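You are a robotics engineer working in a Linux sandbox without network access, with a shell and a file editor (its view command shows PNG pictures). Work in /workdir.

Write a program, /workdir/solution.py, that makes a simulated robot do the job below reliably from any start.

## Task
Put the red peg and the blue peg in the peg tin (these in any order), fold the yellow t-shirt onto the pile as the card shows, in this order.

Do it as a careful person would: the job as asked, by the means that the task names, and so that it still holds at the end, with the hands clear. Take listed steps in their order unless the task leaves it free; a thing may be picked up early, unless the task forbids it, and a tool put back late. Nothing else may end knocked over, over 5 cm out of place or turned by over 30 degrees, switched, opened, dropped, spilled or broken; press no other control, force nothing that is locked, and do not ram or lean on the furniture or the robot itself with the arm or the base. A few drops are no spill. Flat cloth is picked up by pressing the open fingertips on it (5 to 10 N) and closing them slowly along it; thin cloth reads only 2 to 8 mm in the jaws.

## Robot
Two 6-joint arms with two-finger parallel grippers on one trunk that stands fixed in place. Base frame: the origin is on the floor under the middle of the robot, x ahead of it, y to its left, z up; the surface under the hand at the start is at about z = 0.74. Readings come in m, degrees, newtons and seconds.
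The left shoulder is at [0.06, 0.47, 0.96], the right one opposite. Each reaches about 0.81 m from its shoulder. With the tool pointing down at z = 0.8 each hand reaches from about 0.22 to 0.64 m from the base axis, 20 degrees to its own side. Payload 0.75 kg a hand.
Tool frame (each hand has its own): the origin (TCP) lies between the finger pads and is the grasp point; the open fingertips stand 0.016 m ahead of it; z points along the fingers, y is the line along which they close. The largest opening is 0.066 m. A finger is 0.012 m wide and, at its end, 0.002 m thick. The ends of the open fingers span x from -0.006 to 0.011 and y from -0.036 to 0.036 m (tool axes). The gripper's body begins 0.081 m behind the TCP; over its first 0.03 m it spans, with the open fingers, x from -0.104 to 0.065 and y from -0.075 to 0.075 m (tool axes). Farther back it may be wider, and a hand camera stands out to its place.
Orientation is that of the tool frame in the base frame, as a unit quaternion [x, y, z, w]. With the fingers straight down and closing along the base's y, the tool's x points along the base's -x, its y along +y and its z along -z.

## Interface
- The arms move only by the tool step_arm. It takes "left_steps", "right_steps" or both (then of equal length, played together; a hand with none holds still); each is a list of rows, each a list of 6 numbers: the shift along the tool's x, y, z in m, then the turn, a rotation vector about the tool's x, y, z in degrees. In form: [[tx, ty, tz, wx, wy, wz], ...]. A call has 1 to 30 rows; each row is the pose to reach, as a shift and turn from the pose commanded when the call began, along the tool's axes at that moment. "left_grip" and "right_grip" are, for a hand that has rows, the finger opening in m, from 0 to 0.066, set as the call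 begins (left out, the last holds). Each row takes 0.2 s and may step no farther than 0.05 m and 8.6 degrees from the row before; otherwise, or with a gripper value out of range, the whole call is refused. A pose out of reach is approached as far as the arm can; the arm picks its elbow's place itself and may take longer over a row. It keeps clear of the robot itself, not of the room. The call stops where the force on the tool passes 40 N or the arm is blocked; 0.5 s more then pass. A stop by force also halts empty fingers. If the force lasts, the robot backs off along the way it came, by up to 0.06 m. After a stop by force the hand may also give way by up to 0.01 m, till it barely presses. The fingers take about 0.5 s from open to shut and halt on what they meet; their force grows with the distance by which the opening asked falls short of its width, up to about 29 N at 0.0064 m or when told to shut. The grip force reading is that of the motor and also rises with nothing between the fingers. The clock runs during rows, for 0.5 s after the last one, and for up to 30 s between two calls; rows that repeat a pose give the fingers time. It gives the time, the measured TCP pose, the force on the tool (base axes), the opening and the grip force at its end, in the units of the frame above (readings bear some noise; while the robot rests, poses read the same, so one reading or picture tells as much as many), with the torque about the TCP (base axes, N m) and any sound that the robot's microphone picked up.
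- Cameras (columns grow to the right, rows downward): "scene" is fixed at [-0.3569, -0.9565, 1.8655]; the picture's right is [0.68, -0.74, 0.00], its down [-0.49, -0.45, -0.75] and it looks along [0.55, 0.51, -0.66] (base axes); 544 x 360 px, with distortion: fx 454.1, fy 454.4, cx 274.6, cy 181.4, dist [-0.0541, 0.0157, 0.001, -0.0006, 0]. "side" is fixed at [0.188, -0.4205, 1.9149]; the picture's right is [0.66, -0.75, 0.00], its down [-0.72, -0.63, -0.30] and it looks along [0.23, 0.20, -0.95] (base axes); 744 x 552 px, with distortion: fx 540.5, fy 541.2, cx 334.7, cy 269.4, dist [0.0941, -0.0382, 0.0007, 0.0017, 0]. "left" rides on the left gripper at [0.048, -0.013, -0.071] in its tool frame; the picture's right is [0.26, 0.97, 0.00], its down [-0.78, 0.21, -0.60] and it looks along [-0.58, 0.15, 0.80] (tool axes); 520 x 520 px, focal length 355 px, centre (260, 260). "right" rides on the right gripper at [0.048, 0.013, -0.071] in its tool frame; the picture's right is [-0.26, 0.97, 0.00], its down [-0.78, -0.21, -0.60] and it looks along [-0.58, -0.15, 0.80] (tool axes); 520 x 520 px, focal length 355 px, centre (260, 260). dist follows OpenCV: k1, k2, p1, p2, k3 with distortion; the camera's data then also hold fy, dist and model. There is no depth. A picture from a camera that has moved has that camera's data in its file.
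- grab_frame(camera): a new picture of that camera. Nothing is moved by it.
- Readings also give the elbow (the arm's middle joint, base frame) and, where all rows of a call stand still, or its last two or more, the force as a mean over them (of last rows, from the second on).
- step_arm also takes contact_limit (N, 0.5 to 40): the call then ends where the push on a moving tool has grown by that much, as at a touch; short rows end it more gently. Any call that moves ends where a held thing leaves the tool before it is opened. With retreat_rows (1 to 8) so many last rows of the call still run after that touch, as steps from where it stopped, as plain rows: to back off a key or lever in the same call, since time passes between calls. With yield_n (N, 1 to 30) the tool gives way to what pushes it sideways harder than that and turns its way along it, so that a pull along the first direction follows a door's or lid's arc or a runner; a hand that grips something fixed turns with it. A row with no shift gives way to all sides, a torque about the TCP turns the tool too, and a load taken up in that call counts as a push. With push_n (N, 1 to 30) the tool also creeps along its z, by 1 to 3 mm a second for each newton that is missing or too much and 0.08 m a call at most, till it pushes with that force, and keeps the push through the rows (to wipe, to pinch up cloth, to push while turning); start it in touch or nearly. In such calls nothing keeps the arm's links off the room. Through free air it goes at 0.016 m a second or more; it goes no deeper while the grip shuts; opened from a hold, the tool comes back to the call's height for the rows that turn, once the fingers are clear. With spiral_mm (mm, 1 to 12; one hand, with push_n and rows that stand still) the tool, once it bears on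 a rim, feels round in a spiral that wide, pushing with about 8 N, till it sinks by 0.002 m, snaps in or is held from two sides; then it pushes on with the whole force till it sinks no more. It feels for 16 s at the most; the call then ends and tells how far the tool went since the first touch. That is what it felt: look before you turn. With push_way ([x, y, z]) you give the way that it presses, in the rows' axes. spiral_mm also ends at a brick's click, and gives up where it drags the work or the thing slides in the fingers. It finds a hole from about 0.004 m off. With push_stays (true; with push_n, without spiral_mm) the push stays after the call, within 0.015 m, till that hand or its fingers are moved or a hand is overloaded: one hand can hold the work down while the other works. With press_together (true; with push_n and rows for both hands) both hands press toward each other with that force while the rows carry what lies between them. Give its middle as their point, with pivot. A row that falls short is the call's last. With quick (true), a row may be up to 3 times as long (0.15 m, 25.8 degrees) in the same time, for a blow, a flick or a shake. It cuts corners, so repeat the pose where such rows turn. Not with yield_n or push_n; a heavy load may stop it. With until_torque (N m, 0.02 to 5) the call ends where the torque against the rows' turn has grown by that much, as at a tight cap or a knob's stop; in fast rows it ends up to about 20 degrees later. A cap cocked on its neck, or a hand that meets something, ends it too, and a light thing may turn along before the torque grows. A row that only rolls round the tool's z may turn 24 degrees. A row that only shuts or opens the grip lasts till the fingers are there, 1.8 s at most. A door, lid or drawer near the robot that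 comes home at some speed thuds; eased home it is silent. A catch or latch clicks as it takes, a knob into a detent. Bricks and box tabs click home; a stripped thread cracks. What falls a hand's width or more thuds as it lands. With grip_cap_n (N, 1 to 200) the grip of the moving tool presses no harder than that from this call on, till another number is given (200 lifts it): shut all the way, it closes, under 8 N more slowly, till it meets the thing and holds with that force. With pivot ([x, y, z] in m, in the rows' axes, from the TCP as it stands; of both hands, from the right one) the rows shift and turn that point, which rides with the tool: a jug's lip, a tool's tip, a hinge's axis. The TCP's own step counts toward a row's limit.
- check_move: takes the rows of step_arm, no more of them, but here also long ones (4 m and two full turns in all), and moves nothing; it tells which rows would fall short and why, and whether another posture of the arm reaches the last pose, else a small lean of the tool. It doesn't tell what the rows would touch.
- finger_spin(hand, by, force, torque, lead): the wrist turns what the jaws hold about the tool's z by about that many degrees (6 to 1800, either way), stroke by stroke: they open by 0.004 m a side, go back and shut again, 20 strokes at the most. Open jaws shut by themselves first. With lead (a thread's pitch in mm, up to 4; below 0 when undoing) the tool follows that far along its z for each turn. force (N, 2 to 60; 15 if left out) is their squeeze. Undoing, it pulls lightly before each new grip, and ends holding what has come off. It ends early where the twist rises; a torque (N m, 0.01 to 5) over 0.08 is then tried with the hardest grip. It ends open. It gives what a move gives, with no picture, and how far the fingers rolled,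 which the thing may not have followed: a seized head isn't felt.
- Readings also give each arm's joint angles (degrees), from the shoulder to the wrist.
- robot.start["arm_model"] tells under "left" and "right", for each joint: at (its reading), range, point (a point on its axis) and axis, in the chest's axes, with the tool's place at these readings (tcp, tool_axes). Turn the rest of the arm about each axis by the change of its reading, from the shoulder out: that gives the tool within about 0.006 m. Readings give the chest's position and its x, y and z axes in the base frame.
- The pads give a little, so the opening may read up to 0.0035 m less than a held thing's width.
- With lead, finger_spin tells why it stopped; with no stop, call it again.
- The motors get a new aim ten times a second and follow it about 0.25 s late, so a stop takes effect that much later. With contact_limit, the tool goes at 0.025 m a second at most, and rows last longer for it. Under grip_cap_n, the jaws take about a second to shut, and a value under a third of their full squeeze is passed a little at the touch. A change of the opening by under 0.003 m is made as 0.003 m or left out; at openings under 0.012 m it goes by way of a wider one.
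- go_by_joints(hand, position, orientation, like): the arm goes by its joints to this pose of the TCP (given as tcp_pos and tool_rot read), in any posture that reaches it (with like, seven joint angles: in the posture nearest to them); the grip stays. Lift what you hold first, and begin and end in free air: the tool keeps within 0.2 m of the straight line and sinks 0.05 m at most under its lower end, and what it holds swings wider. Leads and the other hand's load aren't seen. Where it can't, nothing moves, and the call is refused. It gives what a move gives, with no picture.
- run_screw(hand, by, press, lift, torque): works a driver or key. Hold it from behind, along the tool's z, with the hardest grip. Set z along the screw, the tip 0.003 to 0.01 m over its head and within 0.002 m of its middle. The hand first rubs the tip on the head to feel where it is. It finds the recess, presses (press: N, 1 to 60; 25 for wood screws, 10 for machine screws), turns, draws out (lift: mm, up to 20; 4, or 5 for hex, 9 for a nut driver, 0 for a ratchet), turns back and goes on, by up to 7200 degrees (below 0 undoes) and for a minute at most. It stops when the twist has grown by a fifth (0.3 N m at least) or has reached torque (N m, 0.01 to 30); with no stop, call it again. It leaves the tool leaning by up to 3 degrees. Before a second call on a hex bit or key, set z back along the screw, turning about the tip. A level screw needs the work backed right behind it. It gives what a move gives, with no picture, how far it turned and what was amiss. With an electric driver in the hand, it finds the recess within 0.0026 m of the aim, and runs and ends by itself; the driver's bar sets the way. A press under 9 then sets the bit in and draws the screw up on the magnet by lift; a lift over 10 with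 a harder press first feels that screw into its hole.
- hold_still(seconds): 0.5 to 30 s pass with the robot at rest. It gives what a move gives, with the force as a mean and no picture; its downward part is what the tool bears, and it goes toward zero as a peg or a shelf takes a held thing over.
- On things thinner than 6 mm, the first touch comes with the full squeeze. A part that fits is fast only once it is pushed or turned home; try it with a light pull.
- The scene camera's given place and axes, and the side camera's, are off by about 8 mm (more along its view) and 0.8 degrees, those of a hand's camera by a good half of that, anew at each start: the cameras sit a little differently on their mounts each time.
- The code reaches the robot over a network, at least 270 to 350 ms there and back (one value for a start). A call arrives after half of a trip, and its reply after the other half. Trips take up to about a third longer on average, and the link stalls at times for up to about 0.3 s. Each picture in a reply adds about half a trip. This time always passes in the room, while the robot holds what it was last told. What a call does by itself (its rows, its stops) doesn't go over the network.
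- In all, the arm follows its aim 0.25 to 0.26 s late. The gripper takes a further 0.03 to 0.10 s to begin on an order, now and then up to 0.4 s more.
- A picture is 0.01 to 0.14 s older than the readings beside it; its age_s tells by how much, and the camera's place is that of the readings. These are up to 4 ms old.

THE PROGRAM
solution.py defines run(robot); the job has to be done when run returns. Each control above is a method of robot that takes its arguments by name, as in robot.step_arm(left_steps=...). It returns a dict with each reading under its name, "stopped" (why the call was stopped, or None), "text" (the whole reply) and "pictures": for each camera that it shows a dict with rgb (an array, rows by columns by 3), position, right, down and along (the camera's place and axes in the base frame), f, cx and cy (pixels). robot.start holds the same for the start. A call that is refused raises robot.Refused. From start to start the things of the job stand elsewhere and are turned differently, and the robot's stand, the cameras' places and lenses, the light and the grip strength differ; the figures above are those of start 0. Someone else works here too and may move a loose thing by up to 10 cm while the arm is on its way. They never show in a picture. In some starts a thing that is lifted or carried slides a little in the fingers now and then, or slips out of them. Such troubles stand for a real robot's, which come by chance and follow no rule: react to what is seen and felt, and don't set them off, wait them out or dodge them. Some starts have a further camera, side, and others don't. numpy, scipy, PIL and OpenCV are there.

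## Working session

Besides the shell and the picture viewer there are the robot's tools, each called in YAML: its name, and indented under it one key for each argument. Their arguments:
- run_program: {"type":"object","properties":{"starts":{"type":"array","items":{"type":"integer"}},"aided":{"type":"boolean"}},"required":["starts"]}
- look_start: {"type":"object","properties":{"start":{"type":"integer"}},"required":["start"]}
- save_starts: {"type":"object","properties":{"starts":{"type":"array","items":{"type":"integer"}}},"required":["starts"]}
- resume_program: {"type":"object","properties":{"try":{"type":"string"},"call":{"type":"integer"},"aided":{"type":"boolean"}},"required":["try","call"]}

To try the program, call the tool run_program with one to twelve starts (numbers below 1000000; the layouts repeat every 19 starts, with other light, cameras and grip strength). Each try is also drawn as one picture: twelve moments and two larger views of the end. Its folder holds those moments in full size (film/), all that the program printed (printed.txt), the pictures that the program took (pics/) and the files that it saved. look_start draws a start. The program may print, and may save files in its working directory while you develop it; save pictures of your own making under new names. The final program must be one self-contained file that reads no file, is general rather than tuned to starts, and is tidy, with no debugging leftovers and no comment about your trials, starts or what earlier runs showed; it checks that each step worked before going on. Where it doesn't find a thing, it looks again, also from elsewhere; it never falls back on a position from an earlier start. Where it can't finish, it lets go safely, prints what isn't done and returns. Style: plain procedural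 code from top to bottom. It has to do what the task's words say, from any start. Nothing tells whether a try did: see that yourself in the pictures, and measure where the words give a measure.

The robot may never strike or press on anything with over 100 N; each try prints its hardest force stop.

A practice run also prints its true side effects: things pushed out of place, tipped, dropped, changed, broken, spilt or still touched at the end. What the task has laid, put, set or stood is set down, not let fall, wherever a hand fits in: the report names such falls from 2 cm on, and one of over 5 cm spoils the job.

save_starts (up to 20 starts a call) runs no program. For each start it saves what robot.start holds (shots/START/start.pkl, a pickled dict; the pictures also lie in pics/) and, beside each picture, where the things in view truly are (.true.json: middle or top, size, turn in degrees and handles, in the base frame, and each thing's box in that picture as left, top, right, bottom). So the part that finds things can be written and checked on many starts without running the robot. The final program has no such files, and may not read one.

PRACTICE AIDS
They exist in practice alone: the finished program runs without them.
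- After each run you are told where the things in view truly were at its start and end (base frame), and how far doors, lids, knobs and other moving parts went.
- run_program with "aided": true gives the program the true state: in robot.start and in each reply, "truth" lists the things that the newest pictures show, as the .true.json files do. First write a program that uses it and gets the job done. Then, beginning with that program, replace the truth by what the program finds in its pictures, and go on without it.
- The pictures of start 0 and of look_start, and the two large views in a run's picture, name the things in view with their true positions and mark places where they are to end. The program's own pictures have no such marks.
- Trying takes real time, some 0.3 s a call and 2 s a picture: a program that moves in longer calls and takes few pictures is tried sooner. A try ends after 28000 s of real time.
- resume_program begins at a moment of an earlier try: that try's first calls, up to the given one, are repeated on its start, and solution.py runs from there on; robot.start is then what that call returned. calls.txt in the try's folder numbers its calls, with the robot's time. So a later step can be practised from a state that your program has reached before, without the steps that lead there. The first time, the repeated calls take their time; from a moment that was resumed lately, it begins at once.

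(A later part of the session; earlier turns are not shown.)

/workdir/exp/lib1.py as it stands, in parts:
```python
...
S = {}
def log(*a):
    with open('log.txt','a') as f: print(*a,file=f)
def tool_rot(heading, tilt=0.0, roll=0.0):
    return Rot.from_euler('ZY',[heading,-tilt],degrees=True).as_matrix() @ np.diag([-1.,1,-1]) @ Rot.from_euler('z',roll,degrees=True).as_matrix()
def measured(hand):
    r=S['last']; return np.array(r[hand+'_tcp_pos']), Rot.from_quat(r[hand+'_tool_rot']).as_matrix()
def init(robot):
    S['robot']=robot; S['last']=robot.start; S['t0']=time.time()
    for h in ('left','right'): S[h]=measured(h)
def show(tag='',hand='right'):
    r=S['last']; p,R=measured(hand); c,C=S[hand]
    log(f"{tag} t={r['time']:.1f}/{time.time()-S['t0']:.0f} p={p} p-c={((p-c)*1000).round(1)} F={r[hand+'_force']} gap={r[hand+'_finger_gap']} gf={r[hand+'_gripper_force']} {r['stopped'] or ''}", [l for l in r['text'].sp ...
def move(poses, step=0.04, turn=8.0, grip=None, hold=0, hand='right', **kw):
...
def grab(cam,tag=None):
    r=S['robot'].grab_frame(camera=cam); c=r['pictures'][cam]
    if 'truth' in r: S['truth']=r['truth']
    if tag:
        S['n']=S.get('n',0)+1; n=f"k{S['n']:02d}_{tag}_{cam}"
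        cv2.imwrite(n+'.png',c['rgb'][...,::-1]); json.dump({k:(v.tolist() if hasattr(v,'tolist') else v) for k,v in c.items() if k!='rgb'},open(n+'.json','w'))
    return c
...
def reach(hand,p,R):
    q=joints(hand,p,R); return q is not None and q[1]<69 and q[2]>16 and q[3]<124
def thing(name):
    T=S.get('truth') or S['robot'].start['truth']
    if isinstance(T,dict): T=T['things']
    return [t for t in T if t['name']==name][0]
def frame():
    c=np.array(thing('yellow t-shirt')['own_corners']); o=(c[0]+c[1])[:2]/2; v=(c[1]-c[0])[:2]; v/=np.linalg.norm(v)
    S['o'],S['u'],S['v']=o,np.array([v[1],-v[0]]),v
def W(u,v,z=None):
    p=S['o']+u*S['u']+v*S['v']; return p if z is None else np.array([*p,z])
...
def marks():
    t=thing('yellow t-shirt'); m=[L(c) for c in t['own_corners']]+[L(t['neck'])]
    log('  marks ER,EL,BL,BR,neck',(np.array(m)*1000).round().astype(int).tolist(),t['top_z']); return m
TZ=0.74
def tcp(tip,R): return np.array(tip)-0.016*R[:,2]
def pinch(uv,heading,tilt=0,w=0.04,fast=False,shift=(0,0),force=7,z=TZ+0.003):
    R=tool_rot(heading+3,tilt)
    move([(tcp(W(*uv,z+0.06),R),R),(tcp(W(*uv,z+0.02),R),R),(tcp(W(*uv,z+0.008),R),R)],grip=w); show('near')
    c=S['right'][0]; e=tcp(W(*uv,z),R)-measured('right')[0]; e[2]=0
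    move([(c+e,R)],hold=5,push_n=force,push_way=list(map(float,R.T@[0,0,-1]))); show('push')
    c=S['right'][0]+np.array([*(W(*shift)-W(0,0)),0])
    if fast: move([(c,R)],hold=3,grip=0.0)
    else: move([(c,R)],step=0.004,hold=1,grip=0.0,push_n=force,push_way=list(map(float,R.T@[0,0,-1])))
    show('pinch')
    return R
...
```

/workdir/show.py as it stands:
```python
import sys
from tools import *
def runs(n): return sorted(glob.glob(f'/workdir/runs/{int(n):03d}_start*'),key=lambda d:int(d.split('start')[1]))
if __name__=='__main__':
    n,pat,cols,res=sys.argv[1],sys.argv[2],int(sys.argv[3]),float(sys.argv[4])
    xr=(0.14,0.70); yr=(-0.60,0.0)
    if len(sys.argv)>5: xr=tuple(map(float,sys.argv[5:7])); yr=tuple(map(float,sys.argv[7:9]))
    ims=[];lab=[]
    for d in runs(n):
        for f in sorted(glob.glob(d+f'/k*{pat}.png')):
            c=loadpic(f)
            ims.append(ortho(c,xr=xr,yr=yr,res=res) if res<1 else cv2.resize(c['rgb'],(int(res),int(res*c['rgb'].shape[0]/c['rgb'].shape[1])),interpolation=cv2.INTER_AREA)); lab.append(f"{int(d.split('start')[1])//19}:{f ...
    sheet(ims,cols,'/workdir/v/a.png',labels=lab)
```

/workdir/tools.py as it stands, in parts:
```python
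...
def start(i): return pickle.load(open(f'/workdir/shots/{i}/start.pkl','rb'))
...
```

View /workdir/v/a.png

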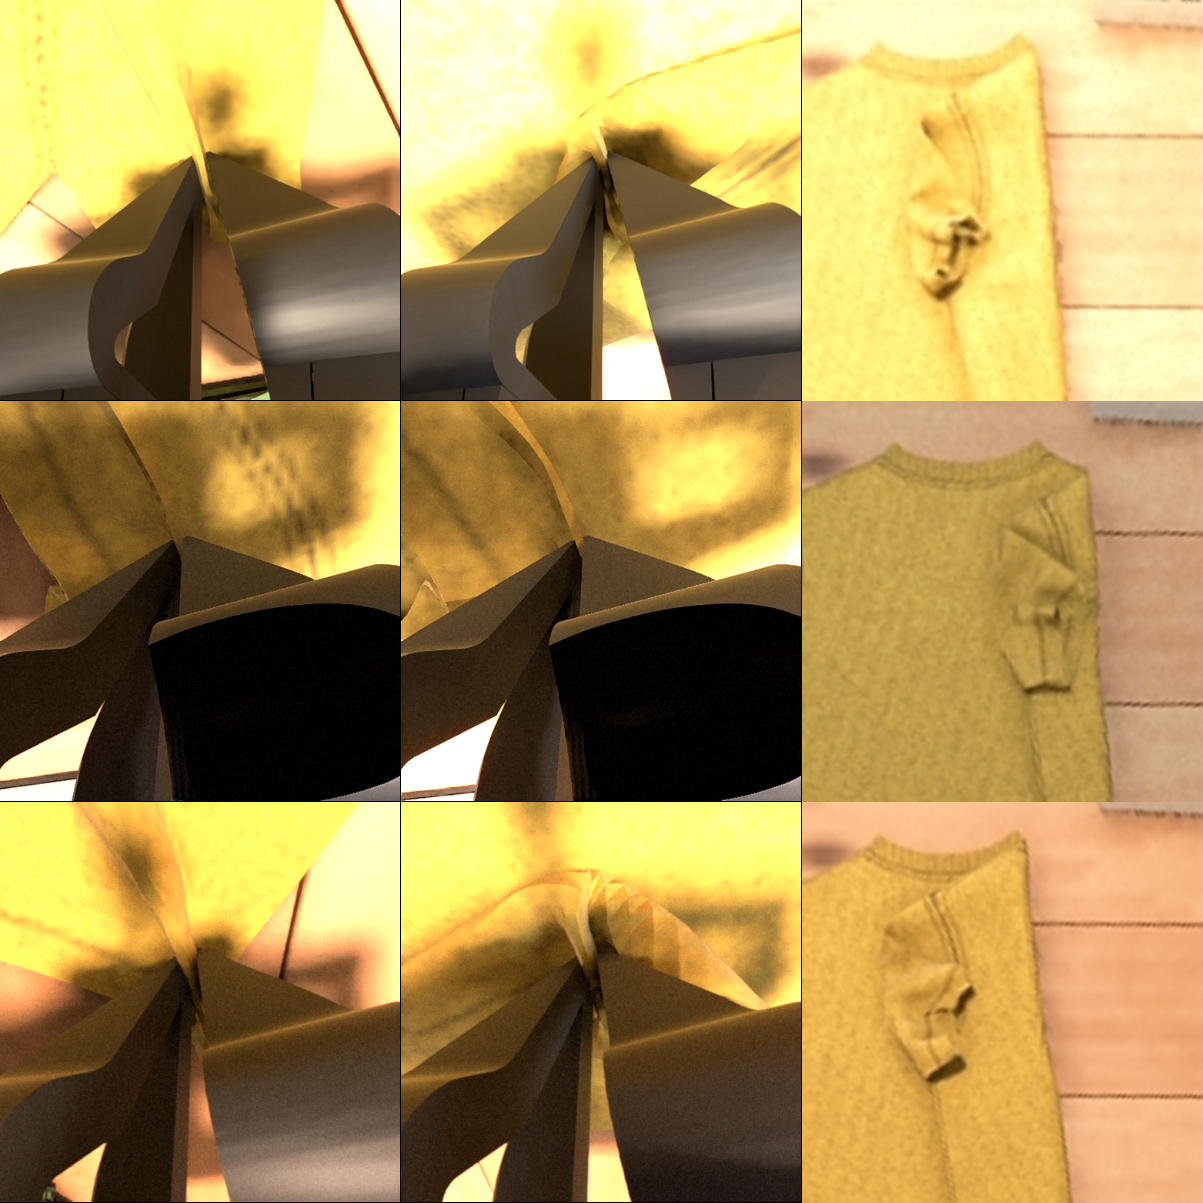

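```bash
cd /workdir; python3 - <<'EOF'
s=open('exp/lib1.py').read()
s=s[:s.index('def pinch(')]
s+='''
TEMPL=np.array([[0,-0.1662],[0,0.1662],[0.3465,0.2523],[0.3465,-0.2523],[0.4346,0]])
def refit(idx):
    t=thing('yellow t-shirt'); P=np.array([c[:2] for c in t['own_corners']]+[t['neck'][:2]])[idx]; Q=TEMPL[idx]
    a=(P-P.mean(0))@[1,1j]; b=(Q-Q.mean(0))@[1,1j]; r=(a*b.conj()).sum(); r/=abs(r)
    S['u']=np.array([r.real,r.imag]); S['v']=np.array([-r.imag,r.real]); S['o']=P.mean(0)-Q.mean(0)[0]*S['u']-Q.mean(0)[1]*S['v']
    log('  frame',S['o'],np.degrees(np.angle(r)).round(1))
def yaw(): return np.degrees(np.arctan2(S['u'][1],S['u'][0]))
def lean(p,heading,least=0,roll=0):
    for t in range(least,56,3):
        R=tool_rot(heading,t,roll)
        if reach('right',tcp(p,R)+[0,0,-0.01],R) and reach('right',tcp(p,R)+0.012*R[:,2],R): return R
    log('NO REACH',p,heading); return R
def D(d): return np.array([*(d[0]*S['u']+d[1]*S['v']),0])
def land(p,R,w,depth=0.008,then=(),z=0.05):
    p=np.array(p); up=np.array([0,0,1.])
    cur=S['right']
    pre=[(cur[0]+[0,0,0.04],cur[1])] if cur[0][2]<0.80 else []
    move(pre+[(tcp(p+up*z,R),R),(tcp(p+up*0.02,R),R),(tcp(p+up*0.012,R),R)],grip=w); show('near')
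    e=tcp(p,R)-measured('right')[0]; e[2]=0
    c=tcp(p-up*depth,R)+0.7*e
    move([(c,R),(c,R)]+[(c+d,R) for d in then],step=0.007,hold=1); show('press')
def park(tag,look=False):
    p,R=S['right']
    move([(p+[0,0,0.06],R),((0.25,-0.78,0.98),tool_rot(-40))],step=0.048,turn=8.5); show('park')
    grab('side',tag); return marks()
def variant():
    m=re.search(r'start(\\d+)',os.getcwd())
    return int(m.group(1))//19 if m else None
def slerp(R0,R1,s): return R0@Rot.from_rotvec(Rot.from_matrix(R0.T@R1).as_rotvec()*s).as_matrix()
'''
open('exp/lib2.py','w').write(s)
EOF
cat exp/lib2.py > solution.py; cat >> solution.py <<'EOF'
F=0.09
def side(sg,w=0.04,e=0.025,t=0.5,k=0.5,brush=0.03,short=0.015,scoop=0):
    C=np.array([0.255,0.205*sg]); B=np.array([0.3465,0.2523*sg]); al=(B-C)/np.linalg.norm(B-C); n=np.array([al[1]*sg,-al[0]*sg])
    inner=C+(B-C)*t+n*e; hd=sg*27.3
    if scoop and sg<0:
        R=Rot.from_rotvec(D(al)*np.radians(scoop)).as_matrix()@tool_rot(hd+yaw())
        edge=C+(B-C)*t; low=W(*(edge-n*0.012),TZ); y=R[:,1]*np.sign(R[2,1])
        land(low+y*w/2,R,w,depth=0.006,then=[D(n)*0.024]); 
        move([(S['right'][0]-y*w/2,R)],step=0.02,hold=3,grip=0.0); inner=edge+n*0.016
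    else:
        mid=inner-n*w/2; R=lean(W(*mid,TZ),hd+yaw())
        land(W(*mid,TZ),R,w,then=[D(n)*w/2]); move([],hold=3,grip=0.0)
    show('pinch'); grab('right','pinched')
    d=abs(inner[1])-F; b=np.array([inner[0],sg*(F-d+short)])
    R1=lean(W(*b,TZ+0.02),-hd+yaw()); pts=[]
    for q in np.linspace(0,1,9)[1:]:
        s=(1-np.cos(np.pi*q))/2; Rt=slerp(R,R1,s)
        pts.append((tcp(W(*(inner+(b-inner)*s),TZ+0.008+k*d*np.sin(np.pi*q)+0.008*s),Rt),Rt))
    move(pts,step=0.02); show('carried'); grab('right','held')
    move([(S['right'][0],R1),(S['right'][0]+D([0,-sg*brush])+[0,0,0.004],R1)],step=0.01,grip=0.02); show('open')
def drag(uv,d,hd=90,w=0.066,depth=0.005):
    R=lean(W(*uv,TZ),hd+yaw())
    land(W(*uv,TZ+0.002),R,w,depth=depth)
    move([(S['right'][0]+D(d),R)],step=0.012); show('dragged')
def run(robot):
    init(robot); V=variant(); frame(); m=marks()
    P=[{},dict(w=0.03,e=0.03),dict(k=0.3),dict(t=0.3),dict(t=0.75),dict(e=0.015,k=0.7),dict(scoop=30,w=0.03),dict(w=0.025,e=0.018,k=0.4,brush=0.0)][V]
    side(-1,**P); park('a'); refit([1,2,4])
    drag((0.22,[0.02,0.02,-0.05,-0.05,0.02,0.02,-0.07,0.02][V]),(0,-0.12),hd=[90,0][V//4%2],depth=[0.003,0.007][V%2]); park('b'); refit([1,2,4])
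    side(1,**P); park('c')
EOF
```

```text
(no output)
```

run_program:
  starts: [2,21,40,59,78,97,116,135]
  aided: true

```text
start 2: the program ran to its end; ended at 57 s after 23 calls; force stops 0; side effects: none; picture: runs/006_start2/film.png
truly, at the start (base frame, m): red peg middle [0.291, 0.068, 0.748], turned -33.0 degrees; wash tin top [0.445, 0.12, 0.744], turned -90.0 degrees; blue peg middle [0.454, 0.281, 0.748], turned 5.0 degrees; yellow t-shirt middle [0.481, -0.23, 0.742], its own corners (two of the hem, then the upper outer ends) [[0.259, -0.408, 0.742], [0.241, -0.076, 0.742], [0.583, 0.028, 0.743], [0.609, -0.476, 0.743]], the middle of its top edge [0.684, -0.219, 0.742], 100% lying open; peg tin middle [0.445, 0.12, 0.757], turned -90.0 degrees
truly, at the end (base frame, m): red peg middle [0.291, 0.068, 0.748], turned -33.0 degrees; wash tin top [0.445, 0.12, 0.744], turned -90.0 degrees; blue peg middle [0.454, 0.281, 0.748], turned 5.0 degrees; yellow t-shirt middle [0.493, -0.327, 0.747], its own corners (two of the hem, then the upper outer ends) [[0.272, -0.43, 0.747], [0.261, -0.227, 0.756], [0.588, -0.377, 0.758], [0.593, -0.277, 0.756]], the middle of its top edge [0.695, -0.314, 0.742], 58% lying open; folded blue t-shirt middle [0.379, -0.637, 0.771], turned -93.0 degrees; folded green t-shirt middle [0.389, -0.637, 0.75], turned -96.0 degrees; peg tin middle [0.445, 0.12, 0.757], turned -90.0 degrees

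start 21: the program ran to its end; ended at 61 s after 23 calls; force stops 0; side effects: none; picture: runs/006_start21/film.png
truly, at the start (base frame, m): red peg middle [0.291, 0.068, 0.748], turned -33.0 degrees; wash tin top [0.445, 0.12, 0.744], turned -90.0 degrees; blue peg middle [0.454, 0.281, 0.748], turned 5.0 degrees; yellow t-shirt middle [0.481, -0.229, 0.742], its own corners (two of the hem, then the upper outer ends) [[0.259, -0.408, 0.742], [0.241, -0.075, 0.742], [0.583, 0.029, 0.743], [0.609, -0.476, 0.743]], the middle of its top edge [0.684, -0.219, 0.742], 100% lying open; peg tin middle [0.445, 0.12, 0.757], turned -90.0 degrees
truly, at the end (base frame, m): red peg middle [0.291, 0.068, 0.748], turned -33.0 degrees; wash tin top [0.445, 0.12, 0.744], turned -90.0 degrees; blue peg middle [0.454, 0.281, 0.748], turned 5.0 degrees; yellow t-shirt middle [0.489, -0.308, 0.748], its own corners (two of the hem, then the upper outer ends) [[0.271, -0.402, 0.747], [0.28, -0.167, 0.742], [0.574, -0.323, 0.759], [0.556, -0.275, 0.759]], the middle of its top edge [0.682, -0.288, 0.742], 59% lying open; folded blue t-shirt middle [0.379, -0.636, 0.771], turned -93.0 degrees; peg tin middle [0.445, 0.12, 0.757], turned -90.0 degrees; folded green t-shirt middle [0.389, -0.636, 0.75], turned -96.0 degrees

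start 40: the program ran to its end; ended at 54 s after 23 calls; force stops 0; side effects: none; picture: runs/006_start40/film.png
truly, at the start (base frame, m): red peg middle [0.291, 0.068, 0.748], turned -33.0 degrees; wash tin top [0.445, 0.12, 0.744], turned -90.0 degrees; blue peg middle [0.454, 0.281, 0.748], turned 5.0 degrees; yellow t-shirt middle [0.481, -0.229, 0.742], its own corners (two of the hem, then the upper outer ends) [[0.259, -0.408, 0.742], [0.241, -0.075, 0.742], [0.583, 0.029, 0.743], [0.609, -0.476, 0.743]], the middle of its top edge [0.684, -0.219, 0.742], 100% lying open; peg tin middle [0.445, 0.12, 0.757], turned -90.0 degrees
truly, at the end (base frame, m): red peg middle [0.291, 0.068, 0.748], turned -33.0 degrees; wash tin top [0.445, 0.12, 0.744], turned -90.0 degrees; blue peg middle [0.454, 0.281, 0.748], turned 5.0 degrees; yellow t-shirt middle [0.496, -0.332, 0.747], its own corners (two of the hem, then the upper outer ends) [[0.28, -0.437, 0.747], [0.26, -0.259, 0.749], [0.606, -0.367, 0.756], [0.599, -0.304, 0.759]], the middle of its top edge [0.696, -0.316, 0.742], 57% lying open; peg tin middle [0.445, 0.12, 0.757], turned -90.0 degrees; folded blue t-shirt middle [0.379, -0.636, 0.771], turned -93.0 degrees; folded green t-shirt middle [0.389, -0.636, 0.75], turned -96.0 degrees

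start 59: the program ran to its end; ended at 56 s after 23 calls; force stops 0; side effects: none; picture: runs/006_start59/film.png
truly, at the start (base frame, m): red peg middle [0.291, 0.068, 0.748], turned -33.0 degrees; wash tin top [0.445, 0.12, 0.744], turned -90.0 degrees; blue peg middle [0.454, 0.281, 0.748], turned 5.0 degrees; yellow t-shirt middle [0.481, -0.229, 0.742], its own corners (two of the hem, then the upper outer ends) [[0.259, -0.408, 0.742], [0.241, -0.075, 0.742], [0.583, 0.029, 0.743], [0.609, -0.476, 0.743]], the middle of its top edge [0.684, -0.219, 0.742], 100% lying open; peg tin middle [0.445, 0.12, 0.757], turned -90.0 degrees
truly, at the end (base frame, m): red peg middle [0.291, 0.068, 0.748], turned -33.0 degrees; wash tin top [0.445, 0.12, 0.744], turned -90.0 degrees; blue peg middle [0.454, 0.281, 0.748], turned 5.0 degrees; yellow t-shirt middle [0.493, -0.337, 0.748], its own corners (two of the hem, then the upper outer ends) [[0.275, -0.453, 0.746], [0.257, -0.247, 0.754], [0.585, -0.348, 0.79], [0.608, -0.302, 0.748]], the middle of its top edge [0.694, -0.316, 0.742], 58% lying open; folded blue t-shirt middle [0.379, -0.636, 0.771], turned -93.0 degrees; folded green t-shirt middle [0.389, -0.636, 0.75], turned -96.0 degrees; peg tin middle [0.445, 0.12, 0.757], turned -90.0 degrees

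start 78: the program ran to its end; ended at 61 s after 23 calls; force stops 0; side effects: none; picture: runs/006_start78/film.png
truly, at the start (base frame, m): red peg middle [0.291, 0.068, 0.748], turned -33.0 degrees; wash tin top [0.445, 0.12, 0.744], turned -90.0 degrees; blue peg middle [0.454, 0.281, 0.748], turned 5.0 degrees; yellow t-shirt middle [0.481, -0.23, 0.742], its own corners (two of the hem, then the upper outer ends) [[0.259, -0.408, 0.742], [0.241, -0.076, 0.742], [0.583, 0.028, 0.743], [0.609, -0.476, 0.743]], the middle of its top edge [0.684, -0.219, 0.742], 100% lying open; peg tin middle [0.445, 0.12, 0.757], turned -90.0 degrees
truly, at the end (base frame, m): red peg middle [0.291, 0.068, 0.748], turned -33.0 degrees; wash tin top [0.445, 0.12, 0.744], turned -90.0 degrees; blue peg middle [0.454, 0.281, 0.748], turned 5.0 degrees; yellow t-shirt middle [0.491, -0.337, 0.748], its own corners (two of the hem, then the upper outer ends) [[0.278, -0.436, 0.747], [0.254, -0.25, 0.752], [0.567, -0.42, 0.76], [0.587, -0.305, 0.764]], the middle of its top edge [0.694, -0.307, 0.742], 53% lying open; peg tin middle [0.445, 0.12, 0.757], turned -90.0 degrees; folded blue t-shirt middle [0.379, -0.637, 0.771], turned -93.0 degrees; folded green t-shirt middle [0.389, -0.637, 0.75], turned -96.0 degrees

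start 97: the program ran to its end; ended at 58 s after 23 calls; force stops 0; side effects: none; picture: runs/006_start97/film.png
truly, at the start (base frame, m): red peg middle [0.291, 0.068, 0.748], turned -33.0 degrees; wash tin top [0.445, 0.12, 0.744], turned -90.0 degrees; blue peg middle [0.454, 0.281, 0.748], turned 5.0 degrees; yellow t-shirt middle [0.481, -0.23, 0.742], its own corners (two of the hem, then the upper outer ends) [[0.259, -0.408, 0.742], [0.241, -0.076, 0.742], [0.583, 0.028, 0.743], [0.609, -0.476, 0.743]], the middle of its top edge [0.684, -0.219, 0.742], 100% lying open; peg tin middle [0.445, 0.12, 0.757], turned -90.0 degrees
truly, at the end (base frame, m): red peg middle [0.291, 0.068, 0.748], turned -33.0 degrees; wash tin top [0.445, 0.12, 0.744], turned -90.0 degrees; blue peg middle [0.454, 0.281, 0.748], turned 5.0 degrees; yellow t-shirt middle [0.484, -0.296, 0.747], its own corners (two of the hem, then the upper outer ends) [[0.272, -0.427, 0.746], [0.271, -0.174, 0.742], [0.551, -0.075, 0.741], [0.588, -0.298, 0.754]], the middle of its top edge [0.669, -0.266, 0.742], 73% lying open; peg tin middle [0.445, 0.12, 0.757], turned -90.0 degrees; folded blue t-shirt middle [0.379, -0.637, 0.771], turned -93.0 degrees; folded green t-shirt middle [0.389, -0.637, 0.75], turned -96.0 degrees

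start 116: the program ran to its end; ended at 56 s after 23 calls; force stops 1, the hardest at 40 N; side effects: none; picture: runs/006_start116/film.png
truly, at the start (base frame, m): red peg middle [0.291, 0.068, 0.748], turned -33.0 degrees; wash tin top [0.445, 0.12, 0.744], turned -90.0 degrees; blue peg middle [0.454, 0.281, 0.748], turned 5.0 degrees; yellow t-shirt middle [0.481, -0.23, 0.742], its own corners (two of the hem, then the upper outer ends) [[0.259, -0.408, 0.742], [0.241, -0.076, 0.742], [0.583, 0.028, 0.743], [0.609, -0.476, 0.743]], the middle of its top edge [0.684, -0.219, 0.742], 100% lying open; peg tin middle [0.445, 0.12, 0.757], turned -90.0 degrees
truly, at the end (base frame, m): red peg middle [0.291, 0.068, 0.748], turned -33.0 degrees; wash tin top [0.445, 0.12, 0.744], turned -90.0 degrees; blue peg middle [0.454, 0.281, 0.748], turned 5.0 degrees; yellow t-shirt middle [0.489, -0.33, 0.746], its own corners (two of the hem, then the upper outer ends) [[0.271, -0.445, 0.747], [0.252, -0.256, 0.747], [0.592, -0.372, 0.761], [0.593, -0.279, 0.749]], the middle of its top edge [0.687, -0.301, 0.742], 59% lying open; folded blue t-shirt middle [0.379, -0.637, 0.771], turned -93.0 degrees; folded green t-shirt middle [0.389, -0.637, 0.75], turned -96.0 degrees; peg tin middle [0.445, 0.12, 0.757], turned -90.0 degrees

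start 135: the program ran to its end; ended at 57 s after 23 calls; force stops 0; side effects: none; picture: runs/006_start135/film.png
truly, at the start (base frame, m): red peg middle [0.291, 0.068, 0.748], turned -33.0 degrees; wash tin top [0.445, 0.12, 0.744], turned -90.0 degrees; blue peg middle [0.454, 0.281, 0.748], turned 5.0 degrees; yellow t-shirt middle [0.481, -0.23, 0.742], its own corners (two of the hem, then the upper outer ends) [[0.259, -0.408, 0.742], [0.241, -0.076, 0.742], [0.583, 0.028, 0.743], [0.609, -0.476, 0.743]], the middle of its top edge [0.684, -0.219, 0.742], 100% lying open; peg tin middle [0.445, 0.12, 0.757], turned -90.0 degrees
truly, at the end (base frame, m): red peg middle [0.291, 0.068, 0.748], turned -33.0 degrees; wash tin top [0.445, 0.12, 0.744], turned -90.0 degrees; blue peg middle [0.454, 0.281, 0.748], turned 5.0 degrees; yellow t-shirt middle [0.49, -0.313, 0.748], its own corners (two of the hem, then the upper outer ends) [[0.277, -0.428, 0.747], [0.275, -0.172, 0.745], [0.552, -0.297, 0.762], [0.559, -0.282, 0.757]], the middle of its top edge [0.684, -0.292, 0.742], 61% lying open; folded blue t-shirt middle [0.379, -0.637, 0.771], turned -93.0 degrees; peg tin middle [0.445, 0.12, 0.757], turned -90.0 degrees; folded green t-shirt middle [0.389, -0.637, 0.75], turned -96.0 degrees
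```

```bash
cd /workdir; python3 show.py 6 side 6 0.0018 0.2 0.74 -0.52 0.04; for d in $(python3 -c "from show import *; print(*runs(6))"); do echo $d; grep -h -E 'pinch|marks|STOP|NO R' $d/log.txt | tail -n +2 | sed 's/p=.*F=/F=/' | cut -c1-110; done
```

```text
/workdir/runs/006_start2
pinch t=7.6/27 F=[-7.8, -0.8, 9.6] gap=0.0037 gf=31.1  
  marks ER,EL,BL,BR,neck [[7, -95], [1, 159], [346, 252], [332, 65], [436, 1]] 0.764
  marks ER,EL,BL,BR,neck [[6, -183], [21, 71], [336, 148], [332, -36], [437, -99]] 0.764
pinch t=44.7/143 F=[-2.8, -2.5, 7.8] gap=0.0027 gf=30.8  
  marks ER,EL,BL,BR,neck [[2, -84], [5, 119], [321, -52], [333, 47], [432, 3]] 0.764
/workdir/runs/006_start21
pinch t=12.4/88 F=[-7.1, -3.1, 12.6] gap=0.0037 gf=10.5  
  marks ER,EL,BL,BR,neck [[9, -94], [4, 156], [348, 246], [324, 44], [436, -6]] 0.775
  marks ER,EL,BL,BR,neck [[8, -152], [34, 82], [296, 157], [310, -35], [432, -72]] 0.782
pinch t=49.2/209 F=[10.1, 8.9, 10.1] gap=0.003 gf=32.1  
  marks ER,EL,BL,BR,neck [[5, -58], [39, 175], [315, -11], [302, 39], [426, 13]] 0.78
/workdir/runs/006_start40
pinch t=7.3/51 F=[-9.6, -0.2, 10.1] gap=0.0038 gf=33.0  
  marks ER,EL,BL,BR,neck [[10, -96], [1, 159], [346, 252], [338, 60], [436, 1]] 0.766
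  marks ER,EL,BL,BR,neck [[12, -190], [14, 60], [337, 149], [336, -44], [436, -99]] 0.766
pinch t=42.9/168 F=[-6.3, -4.4, 8.1] gap=0.003 gf=32.9  
  marks ER,EL,BL,BR,neck [[7, -83], [3, 96], [338, -42], [337, 21], [432, 0]] 0.773
/workdir/runs/006_start59
pinch t=7.8/50 F=[-3.8, -0.3, 11.8] gap=0.0031 gf=32.8  
  marks ER,EL,BL,BR,neck [[8, -106], [0, 156], [346, 252], [351, 37], [436, 2]] 0.779
  marks ER,EL,BL,BR,neck [[5, -204], [13, 58], [336, 147], [346, -69], [433, -103]] 0.778
pinch t=43.9/172 F=[11.7, 7.2, 9.0] gap=0.0031 gf=32.9  
  marks ER,EL,BL,BR,neck [[1, -95], [2, 112], [320, -18], [347, 25], [431, 4]] 0.79
/workdir/runs/006_start78
pinch t=7.8/26 F=[-10.4, -1.4, 11.6] gap=0.0038 gf=33.2  
  marks ER,EL,BL,BR,neck [[10, -91], [1, 158], [346, 252], [339, 63], [437, 1]] 0.763
  marks ER,EL,BL,BR,neck [[11, -187], [13, 61], [325, 154], [335, -35], [435, -90]] 0.763
pinch t=48.5/152 F=[-10.0, -7.6, 10.1] gap=0.0038 gf=33.7  
  marks ER,EL,BL,BR,neck [[4, -80], [1, 107], [293, -97], [326, 15], [432, 1]] 0.769
/workdir/runs/006_start97
pinch t=7.5/52 F=[-3.7, 0.2, 11.4] gap=0.0023 gf=29.1  
  marks ER,EL,BL,BR,neck [[4, -92], [1, 160], [346, 252], [352, 29], [435, -1]] 0.78
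  marks ER,EL,BL,BR,neck [[8, -181], [25, 72], [309, 154], [330, -40], [415, -45]] 0.782
pinch t=44.8/172 F=[11.9, 9.2, 9.0] gap=0.0 gf=19.8  
  marks ER,EL,BL,BR,neck [[1, -82], [36, 168], [327, 226], [332, 1], [417, 21]] 0.783
/workdir/runs/006_start116
STOP t=6.4/27 F=[-1.0, -0.8, 2.0] gap=0.0297 gf=0.0 stopped in row 8 (right hand): the force on the tool passe
pinch t=8.1/44 F=[9.1, -0.4, 2.9] gap=0.0018 gf=32.7  
  marks ER,EL,BL,BR,neck [[1, -98], [0, 166], [347, 253], [341, 37], [434, 0]] 0.763
  marks ER,EL,BL,BR,neck [[8, -203], [10, 61], [327, 157], [340, -59], [434, -88]] 0.763
pinch t=44.2/166 F=[-7.0, -3.0, 12.3] gap=0.0034 gf=32.4  
  marks ER,EL,BL,BR,neck [[4, -97], [3, 93], [330, -55], [340, 38], [432, 7]] 0.765
/workdir/runs/006_start135
pinch t=10.7/74 F=[-5.1, -1.7, 11.6] gap=0.003 gf=30.8  
  marks ER,EL,BL,BR,neck [[8, -98], [5, 159], [347, 246], [326, 63], [435, -7]] 0.766
  marks ER,EL,BL,BR,neck [[14, -180], [32, 76], [305, 161], [313, -20], [433, -73]] 0.775
pinch t=45.7/210 F=[-13.2, -8.9, 7.9] gap=0.0011 gf=25.8  
  marks ER,EL,BL,BR,neck [[6, -83], [32, 172], [294, 18], [302, 32], [426, 9]] 0.797
```

View /workdir/v/a.png

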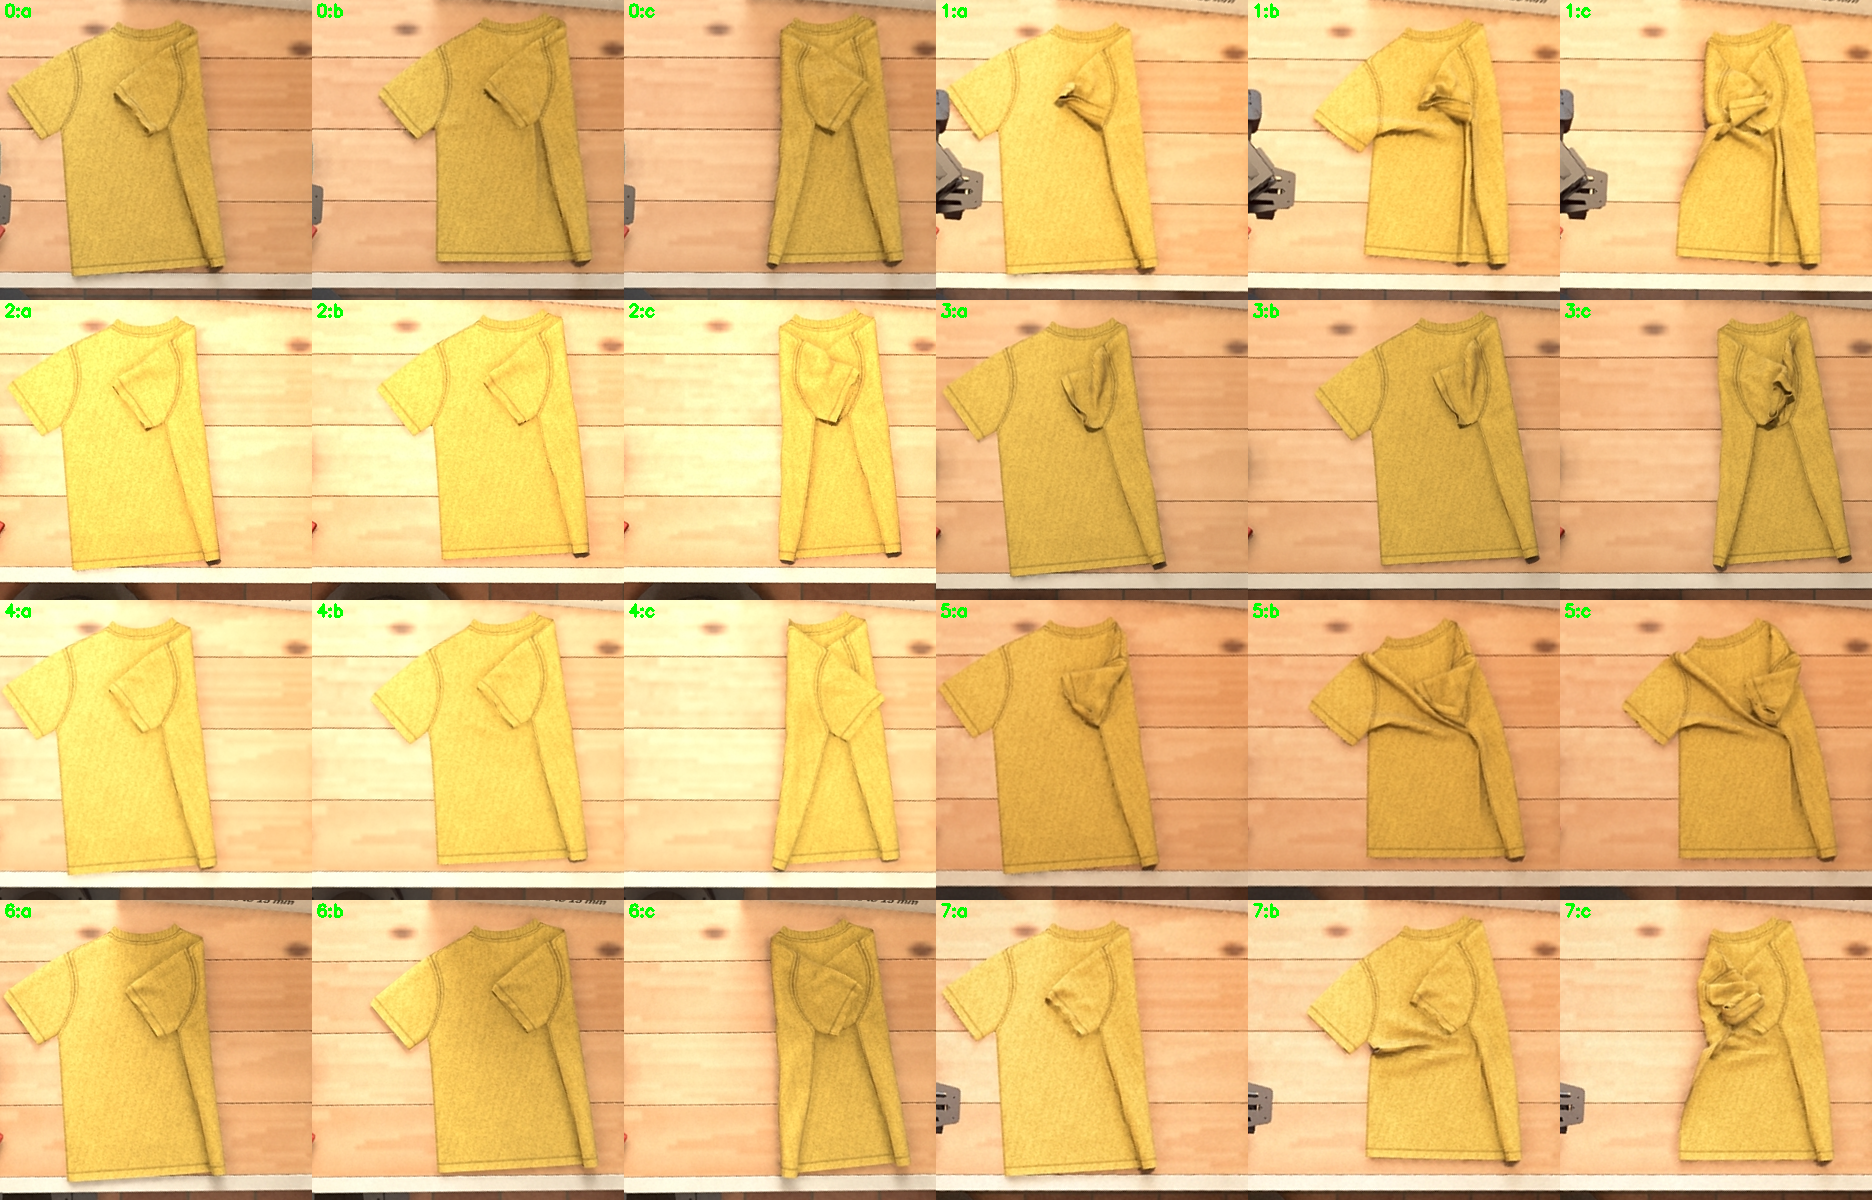

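```bash
cd /workdir
cat > exp/steps3.py <<'EOF'
F=0.09
def arc(a,b,R,R1,h,z0=0.008,z1=0.016,n=8):
    pts=[]
    for q in np.linspace(0,1,n+1)[1:]:
        s=(1-np.cos(np.pi*q))/2; Rt=slerp(R,R1,s)
        pts.append((tcp(W(*(a+(b-a)*s),TZ+z0+h*np.sin(np.pi*q)+(z1-z0)*s),Rt),Rt))
    return pts
def side(sg,w=0.04,e=0.025,t=0.55,k=0.4,brush=0.03,short=0.015,over=(0,0),idx=None):
    C=np.array([0.255,0.205*sg]); B=np.array([0.3465,0.2523*sg]); al=(B-C)/np.linalg.norm(B-C); n=np.array([al[1]*sg,-al[0]*sg])
    inner=C+(B-C)*t+n*e; hd=sg*27.3; g=inner.copy()
    if idx is not None: g=g+idx-B
    mid=g-n*w/2; R=lean(W(*mid,TZ),hd+yaw())
    land(W(*mid,TZ),R,w,then=[D(n)*w/2]); move([],hold=3,grip=0.0); show('pinch')
    d=abs(inner[1])-F; b=np.array([inner[0],sg*(F-d+short)]); o=b+[over[0],-sg*over[1]]
    R1=lean(W(*(b+[over[0],0]),TZ+0.02),-hd+yaw())
    pts=arc(g,o,R,R1,k*d,z1=0.024)
    if over[1]>0: pts+=arc(o,b+[0,sg*0.02],R1,R1,0.015,z0=0.024,z1=0.03,n=3)
    pts+=[(tcp(W(*b,TZ+0.017),R1),R1)]
    move(pts,step=0.02); show('carried')
    move([(S['right'][0],R1),(S['right'][0]+D([0,-sg*brush])+[0,0,0.004],R1)],step=0.01,grip=0.02); show('open')
def corner(sg,w=0.04,e=0.025):
    inner=np.array([0.025,sg*(0.166-e)]); n=np.array([0,-sg]); R=tool_rot(yaw(),-8)
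    land(W(*(inner-n*w/2),TZ),R,w,then=[D(n)*w/2]); move([],hold=3,grip=0.0); show('pinch')
    b=np.array([0.03,sg*(2*F-abs(inner[1]))])
    move(arc(inner,b,R,R,0.025,n=6),step=0.02)
    move([(S['right'][0],R),(S['right'][0]+D([0,-sg*0.03])+[0,0,0.004],R)],step=0.01,grip=0.02); show('open')
def strip():
    t=thing('yellow t-shirt'); c=np.array(t['own_corners']); nk=np.array(t['neck'][:2]); h=(c[0]+c[1])[:2]/2
    u=(nk-h)/np.linalg.norm(nk-h); S['u']=u; S['v']=np.array([-u[1],u[0]]); S['o']=nk-0.4346*u
def hemup(k=0.5,w=0.04,e=0.025,end=0.395):
    inner=np.array([e,0]); R=tool_rot(yaw(),0,-90)
    land(W(e-w/2,0,TZ),R,w,then=[D([w/2,0])]); move([],hold=3,grip=0.0); show('pinch'); grab('right','hempinch')
    b=np.array([end,0]); R1=lean(W(*b,TZ+0.03),yaw(),roll=-90)
    move(arc(inner,b,R,R1,k*0.19,z1=0.03,n=10),step=0.022); show('carried'); grab('side','hemheld')
    move([(S['right'][0],R1),(S['right'][0]+D([0.025,0])+[0,0,0.008],R1)],step=0.01,grip=0.02); show('open')
def turn(fold,pile,w=0.05,e=0.03,tilt=40,far=0.2):
    R=tool_rot(yaw(),0,-90)
    land(W(fold+e-w/2,0,TZ),R,w,depth=0.006,then=[D([w/2,0])*0.5]); move([],hold=3,grip=0.0); show('pinch'); grab('right','foldpinch')
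    a=fold+e-w/4; Ru=lean(W(a+0.05,0,TZ+0.24),yaw(),roll=-90)
    move([(tcp(W(a+0.01,0,TZ+0.04),R),R),(tcp(W(a+0.06,0,TZ+0.15),Ru),Ru),(tcp(W(a+0.05,0,TZ+0.27),Ru),Ru)],step=0.02); show('lifted'); grab('scene','hang')
    c=np.array(pile[:2]); hd=pile[2]; d=np.array([np.cos(np.radians(hd)),np.sin(np.radians(hd))])
    P=lambda s,z: np.array([*(c+d*s),z])
    m=np.array([0.45,-0.47,TZ+0.30]); y0=yaw()
    move([(m,tool_rot(y0+45,0,0)),(m,tool_rot(hd-45,0,0)),(m+[0.02,-0.03,0],tool_rot(hd,0,90))],step=0.025,turn=7); show('spun'); grab('scene','spun')
    R=tool_rot(hd,tilt,90); top=0.782
    move([(tcp(P(far,top+0.25),R),R),(tcp(P(far,top+0.19),R),R),(tcp(P(far-0.09,top+0.18),R),R)],step=0.02); grab('scene','lay')
    move([(tcp(P(-0.02,top+0.06),R),R),(tcp(P(-0.07,top+0.025),R),R),(tcp(P(-0.095,top+0.018),R),R)],step=0.015); show('laid'); grab('side','laid')
    move([(S['right'][0],R),(tcp(P(-0.14,top+0.022),R),R)],step=0.01,grip=0.022); show('open')
def away(tag):
    p,R=S['right']
    move([(p+[0,0,0.08],R),((0.33,-0.25,1.0),tool_rot(0))],step=0.048,turn=8.5); grab('side',tag); grab('scene',tag); marks()
EOF
cat exp/lib2.py exp/steps3.py > solution.py; cat >> solution.py <<'EOF'
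def run(robot):
    init(robot); V=variant(); frame(); m=marks()
    P=[dict(over=(0.02,0)),dict(over=(0.035,0)),dict(over=(0,0.05)),dict(over=(0.02,0.04)),{},dict(over=(0.035,0.03),t=0.75),dict(over=(0.05,0),k=0.3),dict(over=(0.02,0.07))][V]
    for sg in (-1,1):
        idx=None
        if V==4: corner(sg); idx=park('e')[2 if sg>0 else 3]
        side(sg,idx=idx,**P); park('a')
        if sg<0: refit([1,2,4])
    strip(); marks(); hemup(k=[0.3,0.5,0.7,0.5][V%4]); park('h')
    turn(0.205,(0.379,-0.637,-3),tilt=[40,20][V%2]); away('z')
EOF
```

```text
(no output)
```

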